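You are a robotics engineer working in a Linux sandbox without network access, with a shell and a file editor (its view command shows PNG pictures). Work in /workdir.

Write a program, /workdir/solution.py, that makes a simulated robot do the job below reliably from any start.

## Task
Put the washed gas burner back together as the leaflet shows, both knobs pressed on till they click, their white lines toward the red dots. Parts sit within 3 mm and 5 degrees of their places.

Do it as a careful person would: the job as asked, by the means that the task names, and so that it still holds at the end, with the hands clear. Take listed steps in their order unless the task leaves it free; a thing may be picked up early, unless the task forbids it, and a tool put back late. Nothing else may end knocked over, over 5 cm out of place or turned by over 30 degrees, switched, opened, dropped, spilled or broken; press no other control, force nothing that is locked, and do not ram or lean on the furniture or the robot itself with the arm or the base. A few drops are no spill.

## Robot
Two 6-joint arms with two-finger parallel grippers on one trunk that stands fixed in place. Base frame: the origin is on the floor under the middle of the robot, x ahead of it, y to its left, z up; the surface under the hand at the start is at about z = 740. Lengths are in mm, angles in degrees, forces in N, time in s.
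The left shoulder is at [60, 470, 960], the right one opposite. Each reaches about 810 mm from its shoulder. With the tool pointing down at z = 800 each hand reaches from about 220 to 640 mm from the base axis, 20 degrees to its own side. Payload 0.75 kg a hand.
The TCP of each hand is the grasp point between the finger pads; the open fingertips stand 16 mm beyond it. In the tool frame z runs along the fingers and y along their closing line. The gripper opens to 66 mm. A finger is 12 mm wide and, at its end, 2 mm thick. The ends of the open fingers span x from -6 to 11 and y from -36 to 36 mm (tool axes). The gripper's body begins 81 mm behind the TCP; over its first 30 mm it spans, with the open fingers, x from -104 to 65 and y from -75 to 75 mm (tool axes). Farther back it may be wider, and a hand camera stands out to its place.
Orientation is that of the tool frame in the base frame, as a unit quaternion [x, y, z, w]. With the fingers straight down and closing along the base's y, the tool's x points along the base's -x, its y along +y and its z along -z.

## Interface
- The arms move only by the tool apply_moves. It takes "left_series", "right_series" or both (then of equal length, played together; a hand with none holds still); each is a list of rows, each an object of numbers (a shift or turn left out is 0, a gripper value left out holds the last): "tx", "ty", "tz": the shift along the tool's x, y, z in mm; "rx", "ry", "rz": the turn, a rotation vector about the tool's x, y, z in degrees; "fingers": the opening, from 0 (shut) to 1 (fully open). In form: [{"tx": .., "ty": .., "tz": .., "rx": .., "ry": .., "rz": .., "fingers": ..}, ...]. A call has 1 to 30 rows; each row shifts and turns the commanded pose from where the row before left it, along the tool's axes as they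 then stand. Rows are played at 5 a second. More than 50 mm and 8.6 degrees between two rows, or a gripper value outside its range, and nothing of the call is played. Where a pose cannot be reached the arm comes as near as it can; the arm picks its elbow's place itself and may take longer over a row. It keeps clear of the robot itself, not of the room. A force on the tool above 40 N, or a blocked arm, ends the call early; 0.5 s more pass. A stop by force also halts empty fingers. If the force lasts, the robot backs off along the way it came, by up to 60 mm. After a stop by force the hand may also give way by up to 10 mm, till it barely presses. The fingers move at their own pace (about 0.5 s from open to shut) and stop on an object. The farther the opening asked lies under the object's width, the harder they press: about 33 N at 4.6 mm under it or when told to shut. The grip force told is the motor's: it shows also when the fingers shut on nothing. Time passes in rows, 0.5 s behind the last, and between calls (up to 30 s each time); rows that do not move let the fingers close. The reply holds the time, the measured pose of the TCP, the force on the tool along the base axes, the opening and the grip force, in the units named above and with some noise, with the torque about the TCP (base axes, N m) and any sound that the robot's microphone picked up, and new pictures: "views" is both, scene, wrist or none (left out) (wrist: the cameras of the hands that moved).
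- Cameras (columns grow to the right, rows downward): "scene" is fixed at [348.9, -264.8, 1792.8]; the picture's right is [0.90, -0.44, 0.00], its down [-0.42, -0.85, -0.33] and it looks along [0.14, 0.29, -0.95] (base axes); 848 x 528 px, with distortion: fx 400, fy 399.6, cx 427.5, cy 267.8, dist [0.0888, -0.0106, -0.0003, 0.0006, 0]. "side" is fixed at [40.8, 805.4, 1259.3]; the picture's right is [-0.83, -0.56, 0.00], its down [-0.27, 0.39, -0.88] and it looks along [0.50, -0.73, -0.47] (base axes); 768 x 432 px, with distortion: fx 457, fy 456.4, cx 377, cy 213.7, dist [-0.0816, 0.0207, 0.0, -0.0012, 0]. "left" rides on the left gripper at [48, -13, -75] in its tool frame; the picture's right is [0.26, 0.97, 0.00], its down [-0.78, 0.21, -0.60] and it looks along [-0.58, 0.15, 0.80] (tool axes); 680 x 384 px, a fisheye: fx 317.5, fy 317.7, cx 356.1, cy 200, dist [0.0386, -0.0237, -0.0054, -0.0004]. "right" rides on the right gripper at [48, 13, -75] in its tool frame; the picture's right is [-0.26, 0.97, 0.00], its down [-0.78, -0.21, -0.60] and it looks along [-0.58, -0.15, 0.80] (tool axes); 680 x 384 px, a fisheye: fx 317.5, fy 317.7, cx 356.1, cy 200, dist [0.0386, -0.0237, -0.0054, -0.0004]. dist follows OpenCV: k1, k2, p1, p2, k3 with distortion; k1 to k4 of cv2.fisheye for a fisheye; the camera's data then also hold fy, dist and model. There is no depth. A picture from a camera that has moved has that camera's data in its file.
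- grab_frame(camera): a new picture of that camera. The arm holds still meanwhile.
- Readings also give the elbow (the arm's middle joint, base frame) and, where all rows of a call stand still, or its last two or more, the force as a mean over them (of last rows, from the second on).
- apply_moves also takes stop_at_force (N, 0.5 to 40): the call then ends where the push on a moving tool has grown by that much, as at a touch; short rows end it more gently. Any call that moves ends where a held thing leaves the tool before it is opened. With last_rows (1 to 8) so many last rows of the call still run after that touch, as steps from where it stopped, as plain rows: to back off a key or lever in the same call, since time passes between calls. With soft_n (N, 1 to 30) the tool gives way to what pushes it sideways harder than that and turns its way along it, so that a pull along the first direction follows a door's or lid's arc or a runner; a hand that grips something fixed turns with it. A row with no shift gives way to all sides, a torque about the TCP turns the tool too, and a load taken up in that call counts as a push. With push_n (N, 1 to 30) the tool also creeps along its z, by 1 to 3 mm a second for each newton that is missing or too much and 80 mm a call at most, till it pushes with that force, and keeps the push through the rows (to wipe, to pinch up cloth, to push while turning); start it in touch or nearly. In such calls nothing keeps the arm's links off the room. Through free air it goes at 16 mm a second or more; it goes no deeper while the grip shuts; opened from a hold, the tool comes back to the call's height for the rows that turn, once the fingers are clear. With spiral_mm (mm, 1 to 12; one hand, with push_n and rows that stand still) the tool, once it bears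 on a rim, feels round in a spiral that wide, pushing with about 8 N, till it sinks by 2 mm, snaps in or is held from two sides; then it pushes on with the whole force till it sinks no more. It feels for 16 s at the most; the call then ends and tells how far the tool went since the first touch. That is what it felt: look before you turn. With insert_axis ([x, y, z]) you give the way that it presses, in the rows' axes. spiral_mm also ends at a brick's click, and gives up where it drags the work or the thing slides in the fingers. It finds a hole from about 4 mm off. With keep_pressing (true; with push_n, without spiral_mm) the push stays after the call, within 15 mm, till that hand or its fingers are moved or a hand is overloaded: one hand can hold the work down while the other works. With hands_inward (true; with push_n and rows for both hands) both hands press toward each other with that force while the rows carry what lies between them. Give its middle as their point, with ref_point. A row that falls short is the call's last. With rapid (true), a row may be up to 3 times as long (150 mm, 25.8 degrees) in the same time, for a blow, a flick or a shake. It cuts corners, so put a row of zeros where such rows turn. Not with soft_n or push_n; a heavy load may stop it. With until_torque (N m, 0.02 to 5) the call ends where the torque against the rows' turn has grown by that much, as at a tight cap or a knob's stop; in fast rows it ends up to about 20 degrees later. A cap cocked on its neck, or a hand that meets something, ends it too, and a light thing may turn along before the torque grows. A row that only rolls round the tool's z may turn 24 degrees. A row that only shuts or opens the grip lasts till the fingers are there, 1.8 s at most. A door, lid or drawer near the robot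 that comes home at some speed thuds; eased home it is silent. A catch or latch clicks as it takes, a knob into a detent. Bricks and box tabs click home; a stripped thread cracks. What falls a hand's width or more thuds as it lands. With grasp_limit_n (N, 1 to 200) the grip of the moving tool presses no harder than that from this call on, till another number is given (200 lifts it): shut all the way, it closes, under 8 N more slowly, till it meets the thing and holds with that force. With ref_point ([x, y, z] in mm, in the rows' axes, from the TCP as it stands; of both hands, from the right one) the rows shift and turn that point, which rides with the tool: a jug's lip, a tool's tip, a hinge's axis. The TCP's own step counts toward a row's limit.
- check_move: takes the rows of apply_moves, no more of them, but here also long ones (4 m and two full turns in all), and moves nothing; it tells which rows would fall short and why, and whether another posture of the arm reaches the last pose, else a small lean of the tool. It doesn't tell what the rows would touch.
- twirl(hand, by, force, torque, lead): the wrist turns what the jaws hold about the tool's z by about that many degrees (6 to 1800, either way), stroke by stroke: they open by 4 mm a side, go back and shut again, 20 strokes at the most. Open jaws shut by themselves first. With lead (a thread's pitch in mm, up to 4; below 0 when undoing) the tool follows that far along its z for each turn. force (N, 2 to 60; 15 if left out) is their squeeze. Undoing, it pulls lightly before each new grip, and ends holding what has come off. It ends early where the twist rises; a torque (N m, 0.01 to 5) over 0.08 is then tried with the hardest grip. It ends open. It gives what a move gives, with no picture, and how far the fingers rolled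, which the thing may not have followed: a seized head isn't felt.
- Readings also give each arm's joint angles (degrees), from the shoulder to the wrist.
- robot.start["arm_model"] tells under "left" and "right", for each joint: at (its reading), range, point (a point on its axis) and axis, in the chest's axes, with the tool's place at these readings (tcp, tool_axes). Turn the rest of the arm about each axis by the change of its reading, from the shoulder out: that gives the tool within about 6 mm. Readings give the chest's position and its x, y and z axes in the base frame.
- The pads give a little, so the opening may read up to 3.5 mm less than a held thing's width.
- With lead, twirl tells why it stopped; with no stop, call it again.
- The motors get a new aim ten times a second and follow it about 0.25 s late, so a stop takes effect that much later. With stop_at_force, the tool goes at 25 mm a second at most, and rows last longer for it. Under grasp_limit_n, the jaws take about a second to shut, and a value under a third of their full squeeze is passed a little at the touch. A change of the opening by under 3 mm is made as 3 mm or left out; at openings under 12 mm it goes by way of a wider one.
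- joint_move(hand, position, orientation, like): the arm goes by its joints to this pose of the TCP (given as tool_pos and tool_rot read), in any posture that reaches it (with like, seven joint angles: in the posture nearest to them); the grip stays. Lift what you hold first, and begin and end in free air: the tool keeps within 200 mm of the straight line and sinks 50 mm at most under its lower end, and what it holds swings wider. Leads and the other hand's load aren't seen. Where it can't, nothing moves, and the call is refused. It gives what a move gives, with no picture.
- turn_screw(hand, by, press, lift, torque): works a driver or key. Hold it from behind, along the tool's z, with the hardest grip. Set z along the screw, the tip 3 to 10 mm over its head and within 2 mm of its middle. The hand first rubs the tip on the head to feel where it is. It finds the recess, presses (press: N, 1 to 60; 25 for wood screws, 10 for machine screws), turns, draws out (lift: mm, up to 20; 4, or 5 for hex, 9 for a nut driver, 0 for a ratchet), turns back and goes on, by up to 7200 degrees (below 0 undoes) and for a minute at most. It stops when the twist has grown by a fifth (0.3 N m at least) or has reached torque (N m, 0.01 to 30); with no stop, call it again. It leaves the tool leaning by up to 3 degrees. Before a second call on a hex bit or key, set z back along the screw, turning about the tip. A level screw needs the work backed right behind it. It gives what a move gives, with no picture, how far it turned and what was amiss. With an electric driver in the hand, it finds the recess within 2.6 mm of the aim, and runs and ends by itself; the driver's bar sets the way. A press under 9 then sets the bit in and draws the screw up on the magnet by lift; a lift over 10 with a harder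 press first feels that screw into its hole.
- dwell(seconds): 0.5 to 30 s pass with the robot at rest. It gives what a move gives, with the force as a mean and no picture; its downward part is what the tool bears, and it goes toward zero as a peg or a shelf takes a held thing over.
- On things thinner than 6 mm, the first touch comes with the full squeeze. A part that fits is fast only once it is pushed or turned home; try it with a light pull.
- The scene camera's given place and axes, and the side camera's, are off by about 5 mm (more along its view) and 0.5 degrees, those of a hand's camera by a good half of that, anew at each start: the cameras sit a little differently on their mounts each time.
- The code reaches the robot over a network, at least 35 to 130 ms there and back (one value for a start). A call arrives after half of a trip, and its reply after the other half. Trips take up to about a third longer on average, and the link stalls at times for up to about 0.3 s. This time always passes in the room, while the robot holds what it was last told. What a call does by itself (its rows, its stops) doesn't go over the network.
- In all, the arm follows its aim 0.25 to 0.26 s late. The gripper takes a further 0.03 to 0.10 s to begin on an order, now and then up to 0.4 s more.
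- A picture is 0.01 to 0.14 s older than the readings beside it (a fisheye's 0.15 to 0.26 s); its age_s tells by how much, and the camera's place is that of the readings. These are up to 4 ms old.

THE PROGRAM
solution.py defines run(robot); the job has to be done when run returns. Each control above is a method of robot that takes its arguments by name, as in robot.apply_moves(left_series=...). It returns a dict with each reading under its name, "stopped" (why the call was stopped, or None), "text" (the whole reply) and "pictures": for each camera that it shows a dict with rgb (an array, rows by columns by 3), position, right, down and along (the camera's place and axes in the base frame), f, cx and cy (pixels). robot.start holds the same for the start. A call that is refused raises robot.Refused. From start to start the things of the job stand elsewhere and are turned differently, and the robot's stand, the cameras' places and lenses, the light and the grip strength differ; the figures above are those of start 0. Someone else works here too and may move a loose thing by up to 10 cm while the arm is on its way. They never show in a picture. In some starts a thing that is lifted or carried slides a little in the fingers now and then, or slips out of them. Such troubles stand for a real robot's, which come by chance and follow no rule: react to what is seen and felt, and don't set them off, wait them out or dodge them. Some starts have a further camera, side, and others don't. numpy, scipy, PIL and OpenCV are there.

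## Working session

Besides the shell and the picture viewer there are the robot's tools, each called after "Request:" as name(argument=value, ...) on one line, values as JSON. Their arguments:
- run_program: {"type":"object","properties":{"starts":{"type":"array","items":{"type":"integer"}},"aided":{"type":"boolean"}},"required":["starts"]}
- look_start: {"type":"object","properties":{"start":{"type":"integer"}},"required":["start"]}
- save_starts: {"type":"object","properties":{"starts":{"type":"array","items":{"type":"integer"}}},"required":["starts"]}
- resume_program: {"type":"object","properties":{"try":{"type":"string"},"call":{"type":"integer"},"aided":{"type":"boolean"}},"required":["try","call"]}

Start 0 reads:
clock: 0.0
left_tool_pos: [308.5, 173.2, 1073.5]
left_tool_rot: [0.002, 1.0, 0.006, -0.005]
left_contact_force: [0.2, -0.6, -0.1]
left_moment: [-0.05, 0.01, 0.01]
left_opening: 65.9
left_finger_force: 0.1
left_joint angles: [50.1, 6.1, 0.0, 79.8, 0.0, 95.1, 49.8]
left_elbow: [118.9, 399.9, 1252.0]
right_tool_pos: [338.9, -96.6, 1028.7]
right_tool_rot: [-0.003, 1.0, -0.007, -0.005]
right_contact_force: [0.2, -0.4, 0.9]
right_moment: [-0.05, 0.02, -0.03]
right_opening: 65.9
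right_finger_force: 0.1
right_joint angles: [53.2, 22.5, 0.0, 64.7, 0.1, 93.8, 52.9]
right_elbow: [162.0, -334.0, 1214.2]
chest position: [-0.0, 0.1, 960.0]
chest axes: [[1.0, 0.0, 0.0], [0.0, 1.0, 0.0], [0.0, 0.0, 1.0]]
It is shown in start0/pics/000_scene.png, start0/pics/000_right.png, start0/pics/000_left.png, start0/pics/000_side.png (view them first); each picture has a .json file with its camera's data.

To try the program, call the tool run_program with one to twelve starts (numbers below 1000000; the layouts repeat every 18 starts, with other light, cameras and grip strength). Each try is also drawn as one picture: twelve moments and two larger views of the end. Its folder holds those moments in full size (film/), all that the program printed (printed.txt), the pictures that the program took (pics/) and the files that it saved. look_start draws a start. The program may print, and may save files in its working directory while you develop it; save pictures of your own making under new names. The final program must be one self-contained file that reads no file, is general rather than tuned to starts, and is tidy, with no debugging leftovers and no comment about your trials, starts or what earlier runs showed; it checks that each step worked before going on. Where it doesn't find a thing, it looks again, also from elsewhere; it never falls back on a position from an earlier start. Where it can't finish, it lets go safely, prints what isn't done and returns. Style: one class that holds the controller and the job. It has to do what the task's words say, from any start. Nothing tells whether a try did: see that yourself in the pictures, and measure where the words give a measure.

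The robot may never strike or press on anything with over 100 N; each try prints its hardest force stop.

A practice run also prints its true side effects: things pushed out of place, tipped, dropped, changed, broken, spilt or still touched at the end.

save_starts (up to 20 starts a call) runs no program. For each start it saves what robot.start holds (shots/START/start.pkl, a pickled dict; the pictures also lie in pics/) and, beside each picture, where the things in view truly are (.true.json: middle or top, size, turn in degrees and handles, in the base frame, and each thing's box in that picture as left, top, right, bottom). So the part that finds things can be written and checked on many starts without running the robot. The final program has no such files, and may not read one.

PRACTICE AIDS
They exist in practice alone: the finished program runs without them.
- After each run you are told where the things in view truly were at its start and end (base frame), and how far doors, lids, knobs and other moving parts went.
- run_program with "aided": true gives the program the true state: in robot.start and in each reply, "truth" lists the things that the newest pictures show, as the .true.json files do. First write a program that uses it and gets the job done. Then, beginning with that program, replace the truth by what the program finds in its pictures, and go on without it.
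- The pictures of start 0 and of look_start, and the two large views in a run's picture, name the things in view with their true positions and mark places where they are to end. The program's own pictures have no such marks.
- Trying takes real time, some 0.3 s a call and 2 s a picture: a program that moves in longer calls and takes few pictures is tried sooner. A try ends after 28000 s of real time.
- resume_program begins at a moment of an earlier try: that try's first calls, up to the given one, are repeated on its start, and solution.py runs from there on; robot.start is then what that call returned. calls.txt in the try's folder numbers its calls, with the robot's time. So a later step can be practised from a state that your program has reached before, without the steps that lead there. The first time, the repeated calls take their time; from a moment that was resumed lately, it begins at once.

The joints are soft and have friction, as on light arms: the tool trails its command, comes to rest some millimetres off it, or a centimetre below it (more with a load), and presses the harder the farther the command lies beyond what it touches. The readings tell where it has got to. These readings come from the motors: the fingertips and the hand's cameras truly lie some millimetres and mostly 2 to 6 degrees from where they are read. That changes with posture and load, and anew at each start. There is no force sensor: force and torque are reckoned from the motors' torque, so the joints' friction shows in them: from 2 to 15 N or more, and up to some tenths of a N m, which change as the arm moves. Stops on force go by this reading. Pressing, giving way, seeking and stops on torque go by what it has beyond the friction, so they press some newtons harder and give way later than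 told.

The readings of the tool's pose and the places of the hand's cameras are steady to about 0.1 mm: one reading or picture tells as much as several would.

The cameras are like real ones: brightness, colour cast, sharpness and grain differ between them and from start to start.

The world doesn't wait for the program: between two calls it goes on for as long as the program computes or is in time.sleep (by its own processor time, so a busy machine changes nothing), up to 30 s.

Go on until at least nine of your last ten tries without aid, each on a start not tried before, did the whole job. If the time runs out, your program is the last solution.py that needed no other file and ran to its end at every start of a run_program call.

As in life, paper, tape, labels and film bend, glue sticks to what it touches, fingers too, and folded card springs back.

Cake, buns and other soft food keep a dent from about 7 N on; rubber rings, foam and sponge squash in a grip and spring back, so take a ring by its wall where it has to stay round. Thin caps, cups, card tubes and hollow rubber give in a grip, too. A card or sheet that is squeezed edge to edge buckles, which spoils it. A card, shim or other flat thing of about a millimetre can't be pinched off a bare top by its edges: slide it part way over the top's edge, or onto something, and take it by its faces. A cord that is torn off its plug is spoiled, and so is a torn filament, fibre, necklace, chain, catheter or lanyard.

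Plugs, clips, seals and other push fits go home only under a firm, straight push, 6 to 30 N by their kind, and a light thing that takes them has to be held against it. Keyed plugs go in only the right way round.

```bash
cd /workdir; ls -laR . | head -60; nproc; free -g; python3 -c "import cv2, scipy, numpy; print(cv2.__version__, scipy.__version__, numpy.__version__)"; for f in start0/pics/*.json; do echo $f; cat $f; echo; done
```

```text
.:
total 16
drwxr-xr-x  4 agent agent 4096 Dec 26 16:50 .
drwxr-xr-x 22 root  root  4096 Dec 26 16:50 ..
drwxr-xr-x  2 agent agent 4096 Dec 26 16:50 pics
drwxr-xr-x  3 agent agent 4096 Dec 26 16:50 start0

./pics:
total 8
drwxr-xr-x 2 agent agent 4096 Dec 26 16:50 .
drwxr-xr-x 4 agent agent 4096 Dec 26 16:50 ..

./start0:
total 12
drwxr-xr-x 3 agent agent 4096 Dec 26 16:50 .
drwxr-xr-x 4 agent agent 4096 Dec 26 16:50 ..
drwxr-xr-x 2 agent agent 4096 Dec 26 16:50 pics

./start0/pics:
total 1780
drwxr-xr-x 2 agent agent   4096 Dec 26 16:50 .
drwxr-xr-x 3 agent agent   4096 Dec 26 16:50 ..
-rw-r--r-- 1 agent agent    272 Jan  1  1970 000_left.json
-rw-r--r-- 1 agent agent 354498 Jan  1  1970 000_left.png
-rw-r--r-- 1 agent agent    276 Jan  1  1970 000_right.json
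-rw-r--r-- 1 agent agent 318597 Jan  1  1970 000_right.png
-rw-r--r-- 1 agent agent    275 Jan  1  1970 000_scene.json
-rw-r--r-- 1 agent agent 712467 Jan  1  1970 000_scene.png
-rw-r--r-- 1 agent agent    271 Jan  1  1970 000_side.json
-rw-r--r-- 1 agent agent 406082 Jan  1  1970 000_side.png
2
               total        used        free      shared  buff/cache   available
Mem:               3           0           3           0           0           3
Swap:              0           0           0
4.12.0 1.16.1 2.3.5
start0/pics/000_left.json
{"position": [261.9, 159.2, 1148.4], "right": [-0.252, 0.9676, 0.0162], "down": [0.7836, 0.1942, 0.5903], "along": [0.568, 0.1614, -0.8071], "f": 317.5, "cx": 356.1, "cy": 200.0, "fy": 317.7, "dist": [0.0386, -0.0237, -0.0054, -0.0004], "model": "fisheye", "age_s": 0.171}
start0/pics/000_right.json
{"position": [291.1, -83.0, 1104.6], "right": [0.2523, 0.9675, -0.0158], "down": [0.7833, -0.1946, 0.5904], "along": [0.5681, -0.1613, -0.8069], "f": 317.5, "cx": 356.1, "cy": 200.0, "fy": 317.7, "dist": [0.0386, -0.0237, -0.0054, -0.0004], "model": "fisheye", "age_s": 0.182}
start0/pics/000_scene.json
{"position": [348.9, -264.8, 1792.8], "right": [0.8974, -0.4413, 0.0], "down": [-0.417, -0.8481, -0.3268], "along": [0.1442, 0.2932, -0.9451], "f": 400.0, "cx": 427.5, "cy": 267.8, "fy": 399.6, "dist": [0.0888, -0.0106, -0.0003, 0.0006, 0], "model": "radial", "age_s": 0.035}
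start0/pics/000_side.json
{"position": [40.8, 805.4, 1259.3], "right": [-0.8261, -0.5635, 0.0], "down": [-0.2656, 0.3894, -0.8819], "along": [0.497, -0.7286, -0.4713], "f": 457.0, "cx": 377.0, "cy": 213.7, "fy": 456.4, "dist": [-0.0816, 0.0207, 0.0, -0.0012, 0], "model": "radial", "age_s": 0.023}
```

View /workdir/start0/pics/000_scene.png

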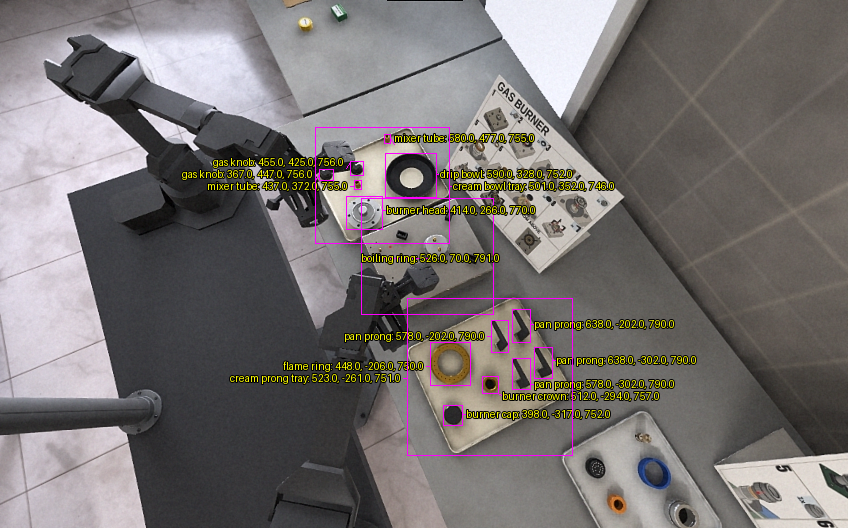

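View /workdir/start0/pics/000_right.png

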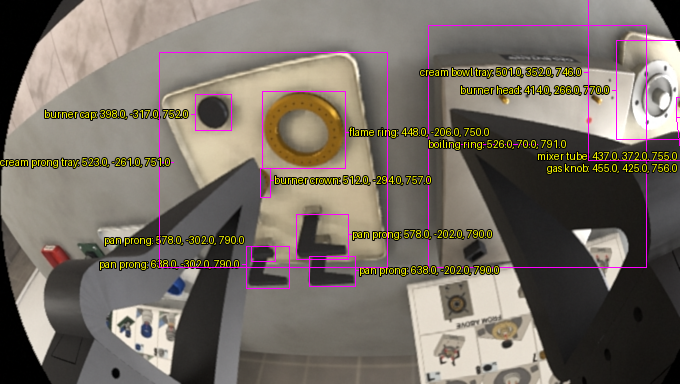

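View /workdir/start0/pics/000_left.png

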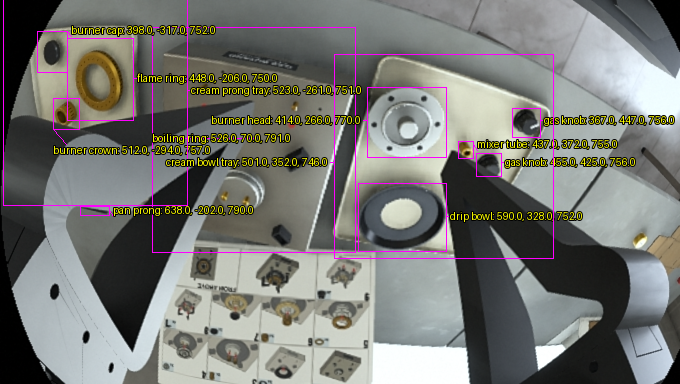

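View /workdir/start0/pics/000_side.png

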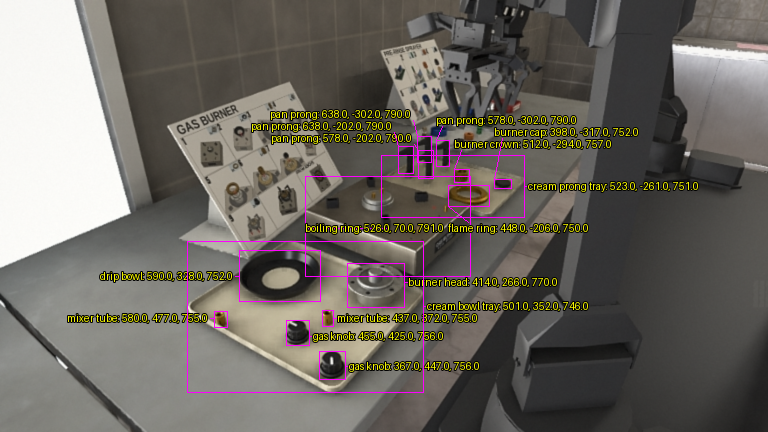

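Request:
save_starts(starts=[0,1,2,3,4,5,6,7,8,9,10,11,12,13,14,15,16,17])

```text
shots/0: start.pkl, pics/000_scene.true.json, pics/000_right.true.json, pics/000_left.true.json, pics/000_side.true.json
shots/1: start.pkl, pics/000_scene.true.json, pics/000_right.true.json, pics/000_left.true.json, pics/000_side.true.json
shots/2: start.pkl, pics/000_scene.true.json, pics/000_right.true.json, pics/000_left.true.json, pics/000_side.true.json
shots/3: start.pkl, pics/000_scene.true.json, pics/000_right.true.json, pics/000_left.true.json, pics/000_side.true.json
shots/4: start.pkl, pics/000_scene.true.json, pics/000_right.true.json, pics/000_left.true.json, pics/000_side.true.json
shots/5: start.pkl, pics/000_scene.true.json, pics/000_right.true.json, pics/000_left.true.json, pics/000_side.true.json
shots/6: start.pkl, pics/000_scene.true.json, pics/000_right.true.json, pics/000_left.true.json, pics/000_side.true.json
shots/7: start.pkl, pics/000_scene.true.json, pics/000_right.true.json, pics/000_left.true.json, pics/000_side.true.json
shots/8: start.pkl, pics/000_scene.true.json, pics/000_right.true.json, pics/000_left.true.json, pics/000_side.true.json
shots/9: start.pkl, pics/000_scene.true.json, pics/000_right.true.json, pics/000_left.true.json, pics/000_side.true.json
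shots/10: start.pkl, pics/000_scene.true.json, pics/000_right.true.json, pics/000_left.true.json, pics/000_side.true.json
shots/11: start.pkl, pics/000_scene.true.json, pics/000_right.true.json, pics/000_left.true.json, pics/000_side.true.json
shots/12: start.pkl, pics/000_scene.true.json, pics/000_right.true.json, pics/000_left.true.json, pics/000_side.true.json
shots/13: start.pkl, pics/000_scene.true.json, pics/000_right.true.json, pics/000_left.true.json, pics/000_side.true.json
shots/14: start.pkl, pics/000_scene.true.json, pics/000_right.true.json, pics/000_left.true.json, pics/000_side.true.json
shots/15: start.pkl, pics/000_scene.true.json, pics/000_right.true.json, pics/000_left.true.json, pics/000_side.true.json
shots/16: start.pkl, pics/000_scene.true.json, pics/000_right.true.json, pics/000_left.true.json, pics/000_side.true.json
shots/17: start.pkl, pics/000_scene.true.json, pics/000_right.true.json, pics/000_left.true.json, pics/000_side.true.json
```

```bash
cd /workdir; ls -la shots/0 shots/0/pics; cat shots/0/pics/000_scene.true.json; echo; python3 -c "
import pickle
s=pickle.load(open('shots/0/start.pkl','rb'))
for k,v in s.items():
    if k=='pictures':
        for c,p in v.items():
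            print(c,{a:(b.shape if hasattr(b,'shape') and a=='rgb' else b) for a,b in p.items()})
    else: print(k,':',v)
"
```

```text
shots/0:
total 3832
drwxr-xr-x  3 agent agent    4096 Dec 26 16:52 .
drwxr-xr-x 20 agent agent    4096 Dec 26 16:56 ..
drwxr-xr-x  2 agent agent    4096 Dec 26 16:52 pics
-rw-r--r--  1 agent agent 3910749 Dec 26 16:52 start.pkl

shots/0/pics:
total 1768
drwxr-xr-x 2 agent agent   4096 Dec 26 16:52 .
drwxr-xr-x 3 agent agent   4096 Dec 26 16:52 ..
-rw-r--r-- 1 agent agent    272 Jan  1  1970 000_left.json
-rw-r--r-- 1 agent agent 340999 Jan  1  1970 000_left.png
-rw-r--r-- 1 agent agent   2620 Jan  1  1970 000_left.true.json
-rw-r--r-- 1 agent agent    276 Jan  1  1970 000_right.json
-rw-r--r-- 1 agent agent 304708 Jan  1  1970 000_right.png
-rw-r--r-- 1 agent agent   2658 Jan  1  1970 000_right.true.json
-rw-r--r-- 1 agent agent    275 Jan  1  1970 000_scene.json
-rw-r--r-- 1 agent agent 724418 Jan  1  1970 000_scene.png
-rw-r--r-- 1 agent agent   2751 Jan  1  1970 000_scene.true.json
-rw-r--r-- 1 agent agent    271 Jan  1  1970 000_side.json
-rw-r--r-- 1 agent agent 392706 Jan  1  1970 000_side.png
-rw-r--r-- 1 agent agent   2751 Jan  1  1970 000_side.true.json
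{"time_s": 0.0, "things": [{"name": "boiling ring", "centre": [526.0, 70.0, 791.0], "size": [230.0, 302.0, 102.0], "yaw": -91.0, "tilt": 0, "foot_top_z": [740.0, 842.0], "box": [361, 198, 493, 314]}, {"name": "drip bowl", "centre": [590.0, 328.0, 752.0], "size": [150.0, 150.0, 17.0], "yaw": 6.0, "tilt": 0, "foot_top_z": [744.0, 761.0], "box": [385, 153, 436, 197]}, {"name": "mixer tube", "centre": [437.0, 372.0, 755.0], "size": [16.0, 16.0, 22.0], "yaw": 122.0, "tilt": 0, "foot_top_z": [744.0, 766.0], "box": [354, 180, 361, 189]}, {"name": "mixer tube", "centre": [580.0, 477.0, 755.0], "size": [16.0, 16.0, 22.0], "yaw": -45.0, "tilt": 0, "foot_top_z": [744.0, 766.0], "box": [384, 134, 390, 143]}, {"name": "burner head", "centre": [414.0, 266.0, 770.0], "size": [100.0, 100.0, 53.0], "yaw": 167.0, "tilt": 0, "foot_top_z": [744.0, 797.0], "box": [346, 196, 382, 229]}, {"name": "flame ring", "centre": [448.0, -206.0, 750.0], "size": [102.0, 102.0, 13.0], "yaw": -90.0, "tilt": 0, "foot_top_z": [744.0, 757.0], "box": [430, 342, 470, 385]}, {"name": "burner crown", "centre": [512.0, -294.0, 757.0], "size": [38.0, 38.0, 26.0], "yaw": -177.0, "tilt": 0, "foot_top_z": [744.0, 770.0], "box": [482, 376, 498, 393]}, {"name": "burner cap", "centre": [398.0, -317.0, 752.0], "size": [44.0, 44.0, 16.0], "yaw": 37.0, "tilt": 0, "foot_top_z": [744.0, 760.0], "box": [443, 405, 462, 425]}, {"name": "pan prong", "centre": [578.0, -202.0, 790.0], "size": [66.0, 9.0, 93.0], "yaw": -90.0, "tilt": 2, "foot_top_z": [742.0, 838.0], "box": [491, 320, 508, 352]}, {"name": "pan prong", "centre": [638.0, -202.0, 790.0], "size": [66.0, 9.0, 93.0], "yaw": -90.0, "tilt": 2, "foot_top_z": [742.0, 838.0], "box": [512, 309, 530, 342]}, {"name": "pan prong", "centre": [578.0, -302.0, 790.0], "size": [66.0, 9.0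, 93.0], "yaw": -90.0, "tilt": 2, "foot_top_z": [742.0, 838.0], "box": [512, 358, 530, 389]}, {"name": "pan prong", "centre": [638.0, -302.0, 790.0], "size": [66.0, 9.0, 93.0], "yaw": -90.0, "tilt": 2, "foot_top_z": [742.0, 838.0], "box": [534, 347, 552, 378]}, {"name": "gas knob", "centre": [367.0, 447.0, 756.0], "size": [38.0, 38.0, 24.0], "yaw": 42.0, "tilt": 0, "foot_top_z": [744.0, 768.0], "box": [319, 169, 333, 180]}, {"name": "gas knob", "centre": [455.0, 425.0, 756.0], "size": [38.0, 38.0, 24.0], "yaw": -88.0, "tilt": 0, "foot_top_z": [744.0, 768.0], "box": [350, 161, 363, 175]}, {"name": "cream prong tray", "centre": [523.0, -261.0, 751.0], "size": [270.0, 330.0, 22.0], "yaw": -90.0, "tilt": 0, "foot_top_z": [740.0, 762.0], "box": [407, 298, 572, 455]}, {"name": "cream bowl tray", "centre": [501.0, 352.0, 746.0], "size": [270.0, 330.0, 13.0], "yaw": -88.0, "tilt": 0, "foot_top_z": [740.0, 753.0], "box": [315, 127, 449, 243]}]}
stopped : None
text : clock: 0.0
left_tool_pos: [308.5, 173.2, 1073.5]
left_tool_rot: [0.002, 1.0, 0.006, -0.005]
left_contact_force: [0.2, -0.6, -0.1]
left_moment: [-0.05, 0.01, 0.01]
left_opening: 65.9
left_finger_force: 0.1
left_joint angles: [50.1, 6.1, 0.0, 79.8, 0.0, 95.1, 49.8]
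left_elbow: [118.9, 399.9, 1252.0]
right_tool_pos: [338.9, -96.6, 1028.7]
right_tool_rot: [-0.003, 1.0, -0.007, -0.005]
right_contact_force: [0.2, -0.4, 0.9]
right_moment: [-0.05, 0.02, -0.03]
right_opening: 65.9
right_finger_force: 0.1
right_joint angles: [53.2, 22.5, 0.0, 64.7, 0.1, 93.8, 52.9]
right_elbow: [162.0, -334.0, 1214.2]
chest position: [-0.0, 0.1, 960.0]
chest axes: [[1.0, 0.0, 0.0], [0.0, 1.0, 0.0], [0.0, 0.0, 1.0]]
clock : 0.0
left_tool_pos : [308.5, 173.2, 1073.5]
left_tool_rot : [0.002, 1.0, 0.006, -0.005]
left_contact_force : [0.2, -0.6, -0.1]
left_moment : [-0.05, 0.01, 0.01]
left_opening : 65.9
left_finger_force : 0.1
left_joint angles : [50.1, 6.1, 0.0, 79.8, 0.0, 95.1, 49.8]
left_elbow : [118.9, 399.9, 1252.0]
right_tool_pos : [338.9, -96.6, 1028.7]
right_tool_rot : [-0.003, 1.0, -0.007, -0.005]
right_contact_force : [0.2, -0.4, 0.9]
right_moment : [-0.05, 0.02, -0.03]
right_opening : 65.9
right_finger_force : 0.1
right_joint angles : [53.2, 22.5, 0.0, 64.7, 0.1, 93.8, 52.9]
right_elbow : [162.0, -334.0, 1214.2]
chest position : [-0.0, 0.1, 960.0]
chest axes : [[1.0, 0.0, 0.0], [0.0, 1.0, 0.0], [0.0, 0.0, 1.0]]
scene {'position': array([ 348.9, -264.8, 1792.8]), 'right': array([ 0.8974, -0.4413,  0.    ]), 'down': array([-0.417 , -0.8481, -0.3268]), 'along': array([ 0.1442,  0.2932, -0.9451]), 'f': 400.0, 'cx': 427.5, 'cy': 267.8, 'fy': 399.6, 'dist': array([ 0.0888, -0.0106, -0.0003,  0.0006,  0.    ]), 'model': 'radial', 'age_s': 0.035, 'rgb': (528, 848, 3)}
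right {'position': array([ 291.1,  -83. , 1104.6]), 'right': array([ 0.2523,  0.9675, -0.0158]), 'down': array([ 0.7833, -0.1946,  0.5904]), 'along': array([ 0.5681, -0.1613, -0.8069]), 'f': 317.5, 'cx': 356.1, 'cy': 200.0, 'fy': 317.7, 'dist': array([ 0.0386, -0.0237, -0.0054, -0.0004]), 'model': 'fisheye', 'age_s': 0.182, 'rgb': (384, 680, 3)}
left {'position': array([ 261.9,  159.2, 1148.4]), 'right': array([-0.252 ,  0.9676,  0.0162]), 'down': array([0.7836, 0.1942, 0.5903]), 'along': array([ 0.568 ,  0.1614, -0.8071]), 'f': 317.5, 'cx': 356.1, 'cy': 200.0, 'fy': 317.7, 'dist': array([ 0.0386, -0.0237, -0.0054, -0.0004]), 'model': 'fisheye', 'age_s': 0.171, 'rgb': (384, 680, 3)}
side {'position': array([  40.8,  805.4, 1259.3]), 'right': array([-0.8261, -0.5635,  0.    ]), 'down': array([-0.2656,  0.3894, -0.8819]), 'along': array([ 0.497 , -0.7286, -0.4713]), 'f': 457.0, 'cx': 377.0, 'cy': 213.7, 'fy': 456.4, 'dist': array([-0.0816,  0.0207,  0.    , -0.0012,  0.    ]), 'model': 'radial', 'age_s': 0.023, 'rgb': (432, 768, 3)}
arm_model : {'left': {'at': [50.06, 6.12, 0.0, 79.81, 0.03, 95.08, 49.83], 'range': [[-175.0, 175.0], [-104.0, 70.0], [0.0, 0.0], [2.0, 178.0], [-175.0, 175.0], [-105.0, 126.0], [-175.0, 175.0]], 'point': [[60.0, 470.0, -48.0], [60.0, 470.0, 0.0], [60.0, 470.0, 0.0], [118.5, 400.1, 291.9], [246.6, 247.1, 306.2], [310.7, 170.7, 313.3], [309.4, 172.0, 208.5]], 'axis': [[0.0, 0.0, -1.0], [0.7667, 0.642, 0.0], [0.0, 0.0, 0.0], [0.7667, 0.642, 0.0], [-0.6404, 0.7648, -0.0711], [0.7667, 0.642, -0.0006], [0.0117, -0.0131, 0.9998]], 'slides': [False, False, False, False, False, False, False], 'tcp': [308.4, 173.3, 113.5], 'tool_axes': [[-0.9999, 0.0032, 0.0109], [0.0033, 0.9999, 0.013], [-0.0109, 0.0131, -0.9999]]}, 'right': {'at': [53.23, 22.55, 0.0,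 64.71, 0.05, 93.77, 52.92], 'range': [[-175.0, 175.0], [-104.0, 70.0], [0.0, 0.0], [2.0, 178.0], [-175.0, 175.0], [-105.0, 126.0], [-175.0, 175.0]], 'point': [[60.0, -470.0, -48.1], [60.0, -470.0, 0.0], [60.0, -470.0, 0.0], [161.8, -333.8, 254.2], [281.4, -173.8, 263.8], [341.2, -93.8, 268.6], [340.0, -95.2, 163.9]], 'axis': [[0.0, 0.0, 1.0], [-0.801, 0.5987, 0.0], [0.0, 0.0, 0.0], [-0.801, 0.5987, 0.0], [0.598, 0.8001, 0.0479], [-0.801, 0.5986, 0.0009], [-0.0114, -0.0138, -0.9998]], 'slides': [False, False, False, False, False, False, False], 'tcp': [339.0, -96.5, 68.9], 'tool_axes': [[-0.9999, -0.0045, 0.0107], [-0.0046, 0.9999, -0.0138], [-0.0106, -0.0138, -0.9998]]}}
```

```bash
cd /workdir; mkdir -p dev v; cat > dev/common.py <<'EOF'
import pickle, json, numpy as np, cv2
from PIL import Image
def load(i): return pickle.load(open(f'/workdir/shots/{i}/start.pkl','rb'))
def truth(i,cam='scene'): return json.load(open(f'/workdir/shots/{i}/pics/000_{cam}.true.json'))['things']
def save(name,img): Image.fromarray(np.ascontiguousarray(img).astype(np.uint8)).save(f'/workdir/v/{name}.png')
def tile(ims,cols):
    h=max(i.shape[0] for i in ims); w=max(i.shape[1] for i in ims)
    rows=(len(ims)+cols-1)//cols
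    out=np.zeros((rows*h,cols*w,3),np.uint8)
    for k,i in enumerate(ims):
        if i.ndim==2: i=np.dstack([i]*3)
        out[k//cols*h:k//cols*h+i.shape[0],k%cols*w:k%cols*w+i.shape[1]]=i
    return out
EOF
cd dev; python3 -c "
from common import *
for i in range(18):
    s=load(i); print('==',i,list(s['pictures']),s['left_tool_pos'],s['right_tool_pos'],s['chest position'], s['pictures']['scene']['position'], s['pictures']['scene']['f'])
    print('   ',' | '.join('%s %s %d'%(t['name'].split()[-1][:5],' '.join('%d'%c for c in t['centre']),t['yaw']) for t in truth(i)))
"
```

```text
== 0 ['scene', 'right', 'left', 'side'] [308.5, 173.2, 1073.5] [338.9, -96.6, 1028.7] [-0.0, 0.1, 960.0] [ 348.9 -264.8 1792.8] 400.0
    ring 526 70 791 -91 | bowl 590 328 752 6 | tube 437 372 755 122 | tube 580 477 755 -45 | head 414 266 770 167 | ring 448 -206 750 -90 | crown 512 -294 757 -177 | cap 398 -317 752 37 | prong 578 -202 790 -90 | prong 638 -202 790 -90 | prong 578 -302 790 -90 | prong 638 -302 790 -90 | knob 367 447 756 42 | knob 455 425 756 -88 | tray 523 -261 751 -90 | tray 501 352 746 -88
== 1 ['scene', 'right', 'left', 'side'] [381.8, 249.1, 1016.4] [350.8, -39.4, 1026.3] [0.0, -0.0, 960.0] [ 235.7  -31.8 1828.9] 634.2
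    ring 467 96 791 -93 | bowl 510 370 752 -90 | tube 331 425 755 106 | tube 626 351 751 173 | head 326 303 770 -179 | ring 405 -163 750 -174 | crown 443 -257 757 173 | cap 326 -273 752 3 | prong 508 -134 790 -93 | prong 567 -137 790 -93 | prong 502 -234 790 -93 | prong 562 -237 790 -93 | knob 349 500 756 43 | knob 407 475 756 -90 | tray 450 400 746 -90 | tray 450 -191 751 -93
== 2 ['scene', 'right', 'left', 'side'] [271.4, 99.7, 1066.5] [315.1, -728.9, 1070.3] [0.0, -0.0, 959.9] [ 238.7  -61.2 1945.5] 703.9
    ring 539 -57 791 -93 | bowl 621 218 752 -87 | tube 595 342 755 -87 | tube 634 365 755 -122 | head 440 163 770 -145 | ring 439 -278 750 -62 | crown 542 -426 757 -117 | cap 554 -301 752 43 | prong 605 -270 790 -90 | prong 665 -270 790 -90 | prong 605 -370 790 -90 | prong 665 -370 790 -90 | knob 416 321 756 101 | knob 513 318 756 -87
== 3 ['scene', 'right', 'left', 'side'] [273.9, 92.2, 1053.5] [272.9, -93.6, 1066.1] [-0.2, 0.0, 959.9] [ 299.1  221.5 1813.9] 435.7
    ring 475 -8 791 -90 | bowl 506 264 752 -85 | tube 437 370 755 21 | tube 556 371 755 101 | head 355 184 770 7 | ring 375 -248 750 -144 | crown 363 -381 757 -79 | cap 298 -367 753 -110 | prong 504 -227 790 -93 | prong 564 -230 790 -93 | prong 499 -326 790 -93 | prong 558 -330 790 -93 | knob 298 316 756 154 | knob 364 380 756 -42 | tray 444 288 746 -85 | tray 446 -283 751 -93
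== 4 ['scene', 'right', 'left', 'side'] [356.9, 288.8, 1052.9] [349.2, -44.3, 985.2] [0.1, 0.1, 960.0] [ 231.7  324.4 1799.8] 614.4
    ring 475 111 791 -88 | bowl 560 370 752 -90 | tube 540 495 755 -90 | tube 587 512 755 14 | head 415 304 770 -178 | ring 435 -145 750 155 | crown 503 -264 757 -128 | cap 357 -264 753 59 | prong 549 -147 790 -85 | prong 609 -142 790 -85 | prong 557 -247 790 -85 | prong 617 -242 790 -85 | knob 440 421 756 7 | knob 457 475 756 -90 | tray 499 -211 751 -85 | tray 500 400 746 -90
== 5 ['scene', 'right', 'left', 'side'] [315.1, 159.2, 1041.9] [376.7, -178.0, 1008.2] [0.1, 0.0, 959.9] [ 248.6   68.6 1815.6] 697.7
    ring 489 1 791 -87 | bowl 556 256 752 -91 | tube 542 357 755 149 | tube 622 376 755 -83 | head 383 223 770 -6 | ring 413 -254 750 -24 | crown 504 -382 757 1 | cap 350 -368 753 162 | prong 555 -220 790 -90 | prong 615 -220 790 -90 | prong 555 -320 790 -90 | prong 615 -320 790 -90 | knob 394 352 756 -137 | knob 455 362 756 -91 | tray 500 -280 751 -90 | tray 496 287 746 -91
== 6 ['scene', 'right', 'left', 'side'] [339.2, 96.1, 1016.4] [264.0, -118.2, 1091.0] [0.0, 0.1, 960.0] [ 386.3  -16.  1847.8] 614.9
    ring 470 -47 791 -92 | bowl 526 225 752 -12 | tube 329 289 755 -115 | tube 538 343 755 -92 | head 343 200 770 -92 | ring 393 -275 750 -94 | crown 461 -424 757 176 | cap 376 -401 752 -176 | prong 505 -270 790 -90 | prong 565 -270 790 -90 | prong 505 -370 790 -90 | prong 565 -370 790 -90 | knob 322 331 756 -92 | knob 394 328 756 -92 | tray 435 252 746 -92
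== 7 ['scene', 'right', 'left', 'side'] [341.2, 242.5, 1079.5] [287.2, -22.9, 1054.2] [0.1, 0.0, 959.9] [ 127.1  251.8 1749.5] 610.1
    ring 475 107 791 -84 | bowl 520 377 752 -88 | tube 467 493 755 89 | tube 538 489 755 -120 | head 348 370 770 125 | ring 423 -97 750 180 | crown 481 -240 757 -79 | cap 359 -232 752 20 | prong 526 -120 790 -91 | prong 586 -122 790 -91 | prong 523 -220 790 -91 | prong 583 -222 790 -91 | knob 341 476 756 -88 | knob 413 478 756 -88 | tray 459 405 746 -88 | tray 469 -179 751 -91
== 8 ['scene', 'right', 'left', 'side'] [429.0, 289.4, 1014.5] [333.9, -111.1, 1022.5] [0.1, 0.0, 960.0] [  95.3  -76.4 2132.5] 703.9
    ring 465 55 791 -93 | bowl 510 320 752 -90 | tube 490 445 755 -90 | tube 697 283 751 -140 | head 339 279 770 -123 | ring 401 -223 750 81 | crown 437 -326 757 -85 | cap 352 -333 752 -85 | prong 506 -186 790 -85 | prong 566 -181 790 -85 | prong 514 -285 790 -85 | prong 574 -281 790 -85 | knob 335 425 756 -90 | knob 407 425 756 -90 | tray 450 350 746 -90 | tray 456 -249 751 -85
== 9 ['scene', 'right', 'left', 'side'] [339.7, 93.9, 985.6] [355.9, -217.6, 1022.7] [0.0, -0.1, 959.9] [ 451.5 -231.  2174.3] 692.8
    ring 443 -56 791 -87 | bowl 512 224 752 -92 | tube 443 328 755 -23 | tube 544 104 751 113 | head 348 200 770 -151 | ring 340 -308 750 -167 | crown 447 -320 757 179 | cap 347 -430 752 -76 | prong 505 -312 790 -93 | prong 565 -315 790 -93 | prong 501 -412 790 -93 | prong 561 -415 790 -93 | knob 340 334 756 -92 | knob 394 335 756 -100 | tray 453 256 746 -92 | tray 447 -370 751 -93
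== 10 ['scene', 'right', 'left', 'side'] [327.4, 131.8, 986.9] [301.2, -185.5, 1087.1] [-0.1, -0.1, 960.0] [  40.3 -297.9 2136. ] 590.3
    ring 450 -32 791 -92 | bowl 504 220 752 -91 | tube 486 346 755 -91 | tube 709 258 751 172 | head 320 224 770 161 | ring 427 -291 750 -65 | crown 317 -361 757 -47 | cap 414 -410 752 -39 | prong 512 -308 790 -92 | prong 572 -309 790 -92 | prong 510 -408 790 -92 | prong 570 -409 790 -92 | knob 330 328 756 -91 | knob 391 326 756 92 | tray 444 251 746 -91 | tray 456 -366 751 -92
== 11 ['scene', 'right', 'left', 'side'] [360.9, 258.3, 1057.1] [347.1, -60.9, 1037.1] [0.1, 0.1, 959.8] [ 371.4  183.6 1826.1] 597.2
    ring 568 65 791 -89 | bowl 624 315 752 -90 | tube 480 370 755 26 | tube 637 442 755 -170 | head 474 290 770 -90 | ring 455 -194 750 -100 | crown 536 -315 757 -164 | cap 450 -309 752 -20 | prong 616 -181 790 -96 | prong 676 -188 790 -96 | prong 605 -281 790 -96 | prong 665 -288 790 -96 | knob 429 443 756 -144 | knob 573 444 756 -19 | tray 564 345 746 -90 | tray 555 -234 751 -96
== 12 ['scene', 'right', 'left', 'side'] [389.0, 278.5, 1065.1] [285.2, -43.8, 1070.2] [-0.1, -0.0, 959.9] [ 918.4  633.9 1482.6] 527.7
    ring 469 100 791 -92 | bowl 520 351 752 3 | tube 357 429 755 -32 | tube 677 428 751 -168 | head 354 316 770 -134 | ring 384 -130 750 -90 | crown 440 -217 757 180 | cap 371 -268 752 100 | prong 514 -126 790 -90 | prong 574 -126 790 -90 | prong 513 -226 790 -90 | prong 573 -226 790 -90 | knob 303 443 756 18 | knob 443 488 756 -63 | tray 444 403 746 -89 | tray 458 -185 751 -90
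== 13 ['scene', 'right', 'left', 'side'] [332.8, 115.9, 986.3] [321.0, -146.9, 1032.9] [-0.0, 0.1, 959.9] [ 597.6  -94.4 1811.3] 632.9
    ring 461 -37 791 -88 | bowl 506 223 752 -88 | tube 483 347 755 -88 | tube 582 322 755 89 | head 325 208 770 12 | ring 361 -278 750 -66 | crown 449 -406 757 138 | cap 484 -342 752 -2 | prong 524 -294 790 -90 | prong 584 -293 790 -90 | prong 525 -394 790 -90 | prong 585 -393 790 -90 | knob 356 316 756 -37 | knob 435 347 756 6 | tray 446 251 746 -88 | tray 470 -354 751 -90
== 14 ['scene', 'right', 'left', 'side'] [367.1, 349.4, 1010.2] [284.2, -49.8, 1055.5] [0.2, -0.2, 959.9] [ 276.4   79.2 1813.4] 636.1
    ring 422 133 791 -90 | bowl 510 370 752 -90 | tube 332 291 755 25 | tube 628 429 751 -130 | head 322 385 770 -100 | ring 434 -99 750 -166 | crown 437 -227 757 -63 | cap 335 -221 752 144 | prong 523 -121 790 -91 | prong 583 -122 790 -91 | prong 522 -221 790 -91 | prong 582 -222 790 -91 | knob 335 475 756 -90 | knob 401 486 756 -136 | tray 450 400 746 -90 | tray 467 -180 751 -91
== 15 ['scene', 'right', 'left', 'side'] [360.9, 210.7, 1050.2] [345.5, -67.2, 985.3] [-0.2, 0.0, 960.1] [ 691.4   50.8 1835.6] 669.2
    ring 443 55 791 -85 | bowl 513 306 752 -91 | tube 412 360 755 -6 | tube 657 373 751 4 | head 362 283 770 -91 | ring 378 -156 750 77 | crown 442 -323 757 -118 | cap 322 -330 752 26 | prong 505 -170 790 -90 | prong 565 -170 790 -90 | prong 505 -270 790 -90 | prong 565 -270 790 -90 | knob 343 386 756 55 | knob 448 424 756 -95 | tray 450 -230 751 -90 | tray 453 337 746 -91
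== 16 ['scene', 'right', 'left', 'side'] [307.7, 173.7, 1078.4] [282.3, -59.2, 1059.9] [0.1, -0.0, 959.8] [ 784.   148.3 1830.8] 613.9
    ring 430 58 791 -82 | bowl 513 311 752 -13 | tube 487 449 755 -94 | tube 623 479 751 -65 | head 319 330 770 87 | ring 419 -187 750 -68 | crown 409 -303 757 -47 | cap 321 -332 752 118 | prong 508 -200 790 -91 | prong 568 -201 790 -91 | prong 506 -300 790 -91 | prong 565 -301 790 -91 | knob 309 450 756 -148 | knob 437 438 756 -12 | tray 441 357 746 -94 | tray 451 -258 751 -91
== 17 ['scene', 'right', 'left', 'side'] [339.4, 95.0, 986.6] [260.8, -122.7, 1071.6] [-0.1, 0.0, 960.0] [ 257.9    4.3 1825.9] 660.1
    ring 470 -37 791 -85 | bowl 530 218 752 165 | tube 387 295 755 111 | tube 690 222 751 28 | head 321 201 770 -86 | ring 362 -313 750 -87 | crown 400 -429 757 -97 | cap 450 -214 753 31 | prong 505 -270 790 -90 | prong 565 -270 790 -90 | prong 505 -370 790 -90 | prong 565 -371 790 -90 | knob 325 325 756 -60 | knob 410 347 756 -93 | tray 449 270 746 -93 | tray 450 -330 751 -90
```

```bash
cd /workdir/dev; python3 -c "
from common import *
for k in range(3):
    save('sc%d'%k,tile([load(i)['pictures']['scene']['rgb'] for i in range(6*k,6*k+6)],2))
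"
```

```text
(no output)
```

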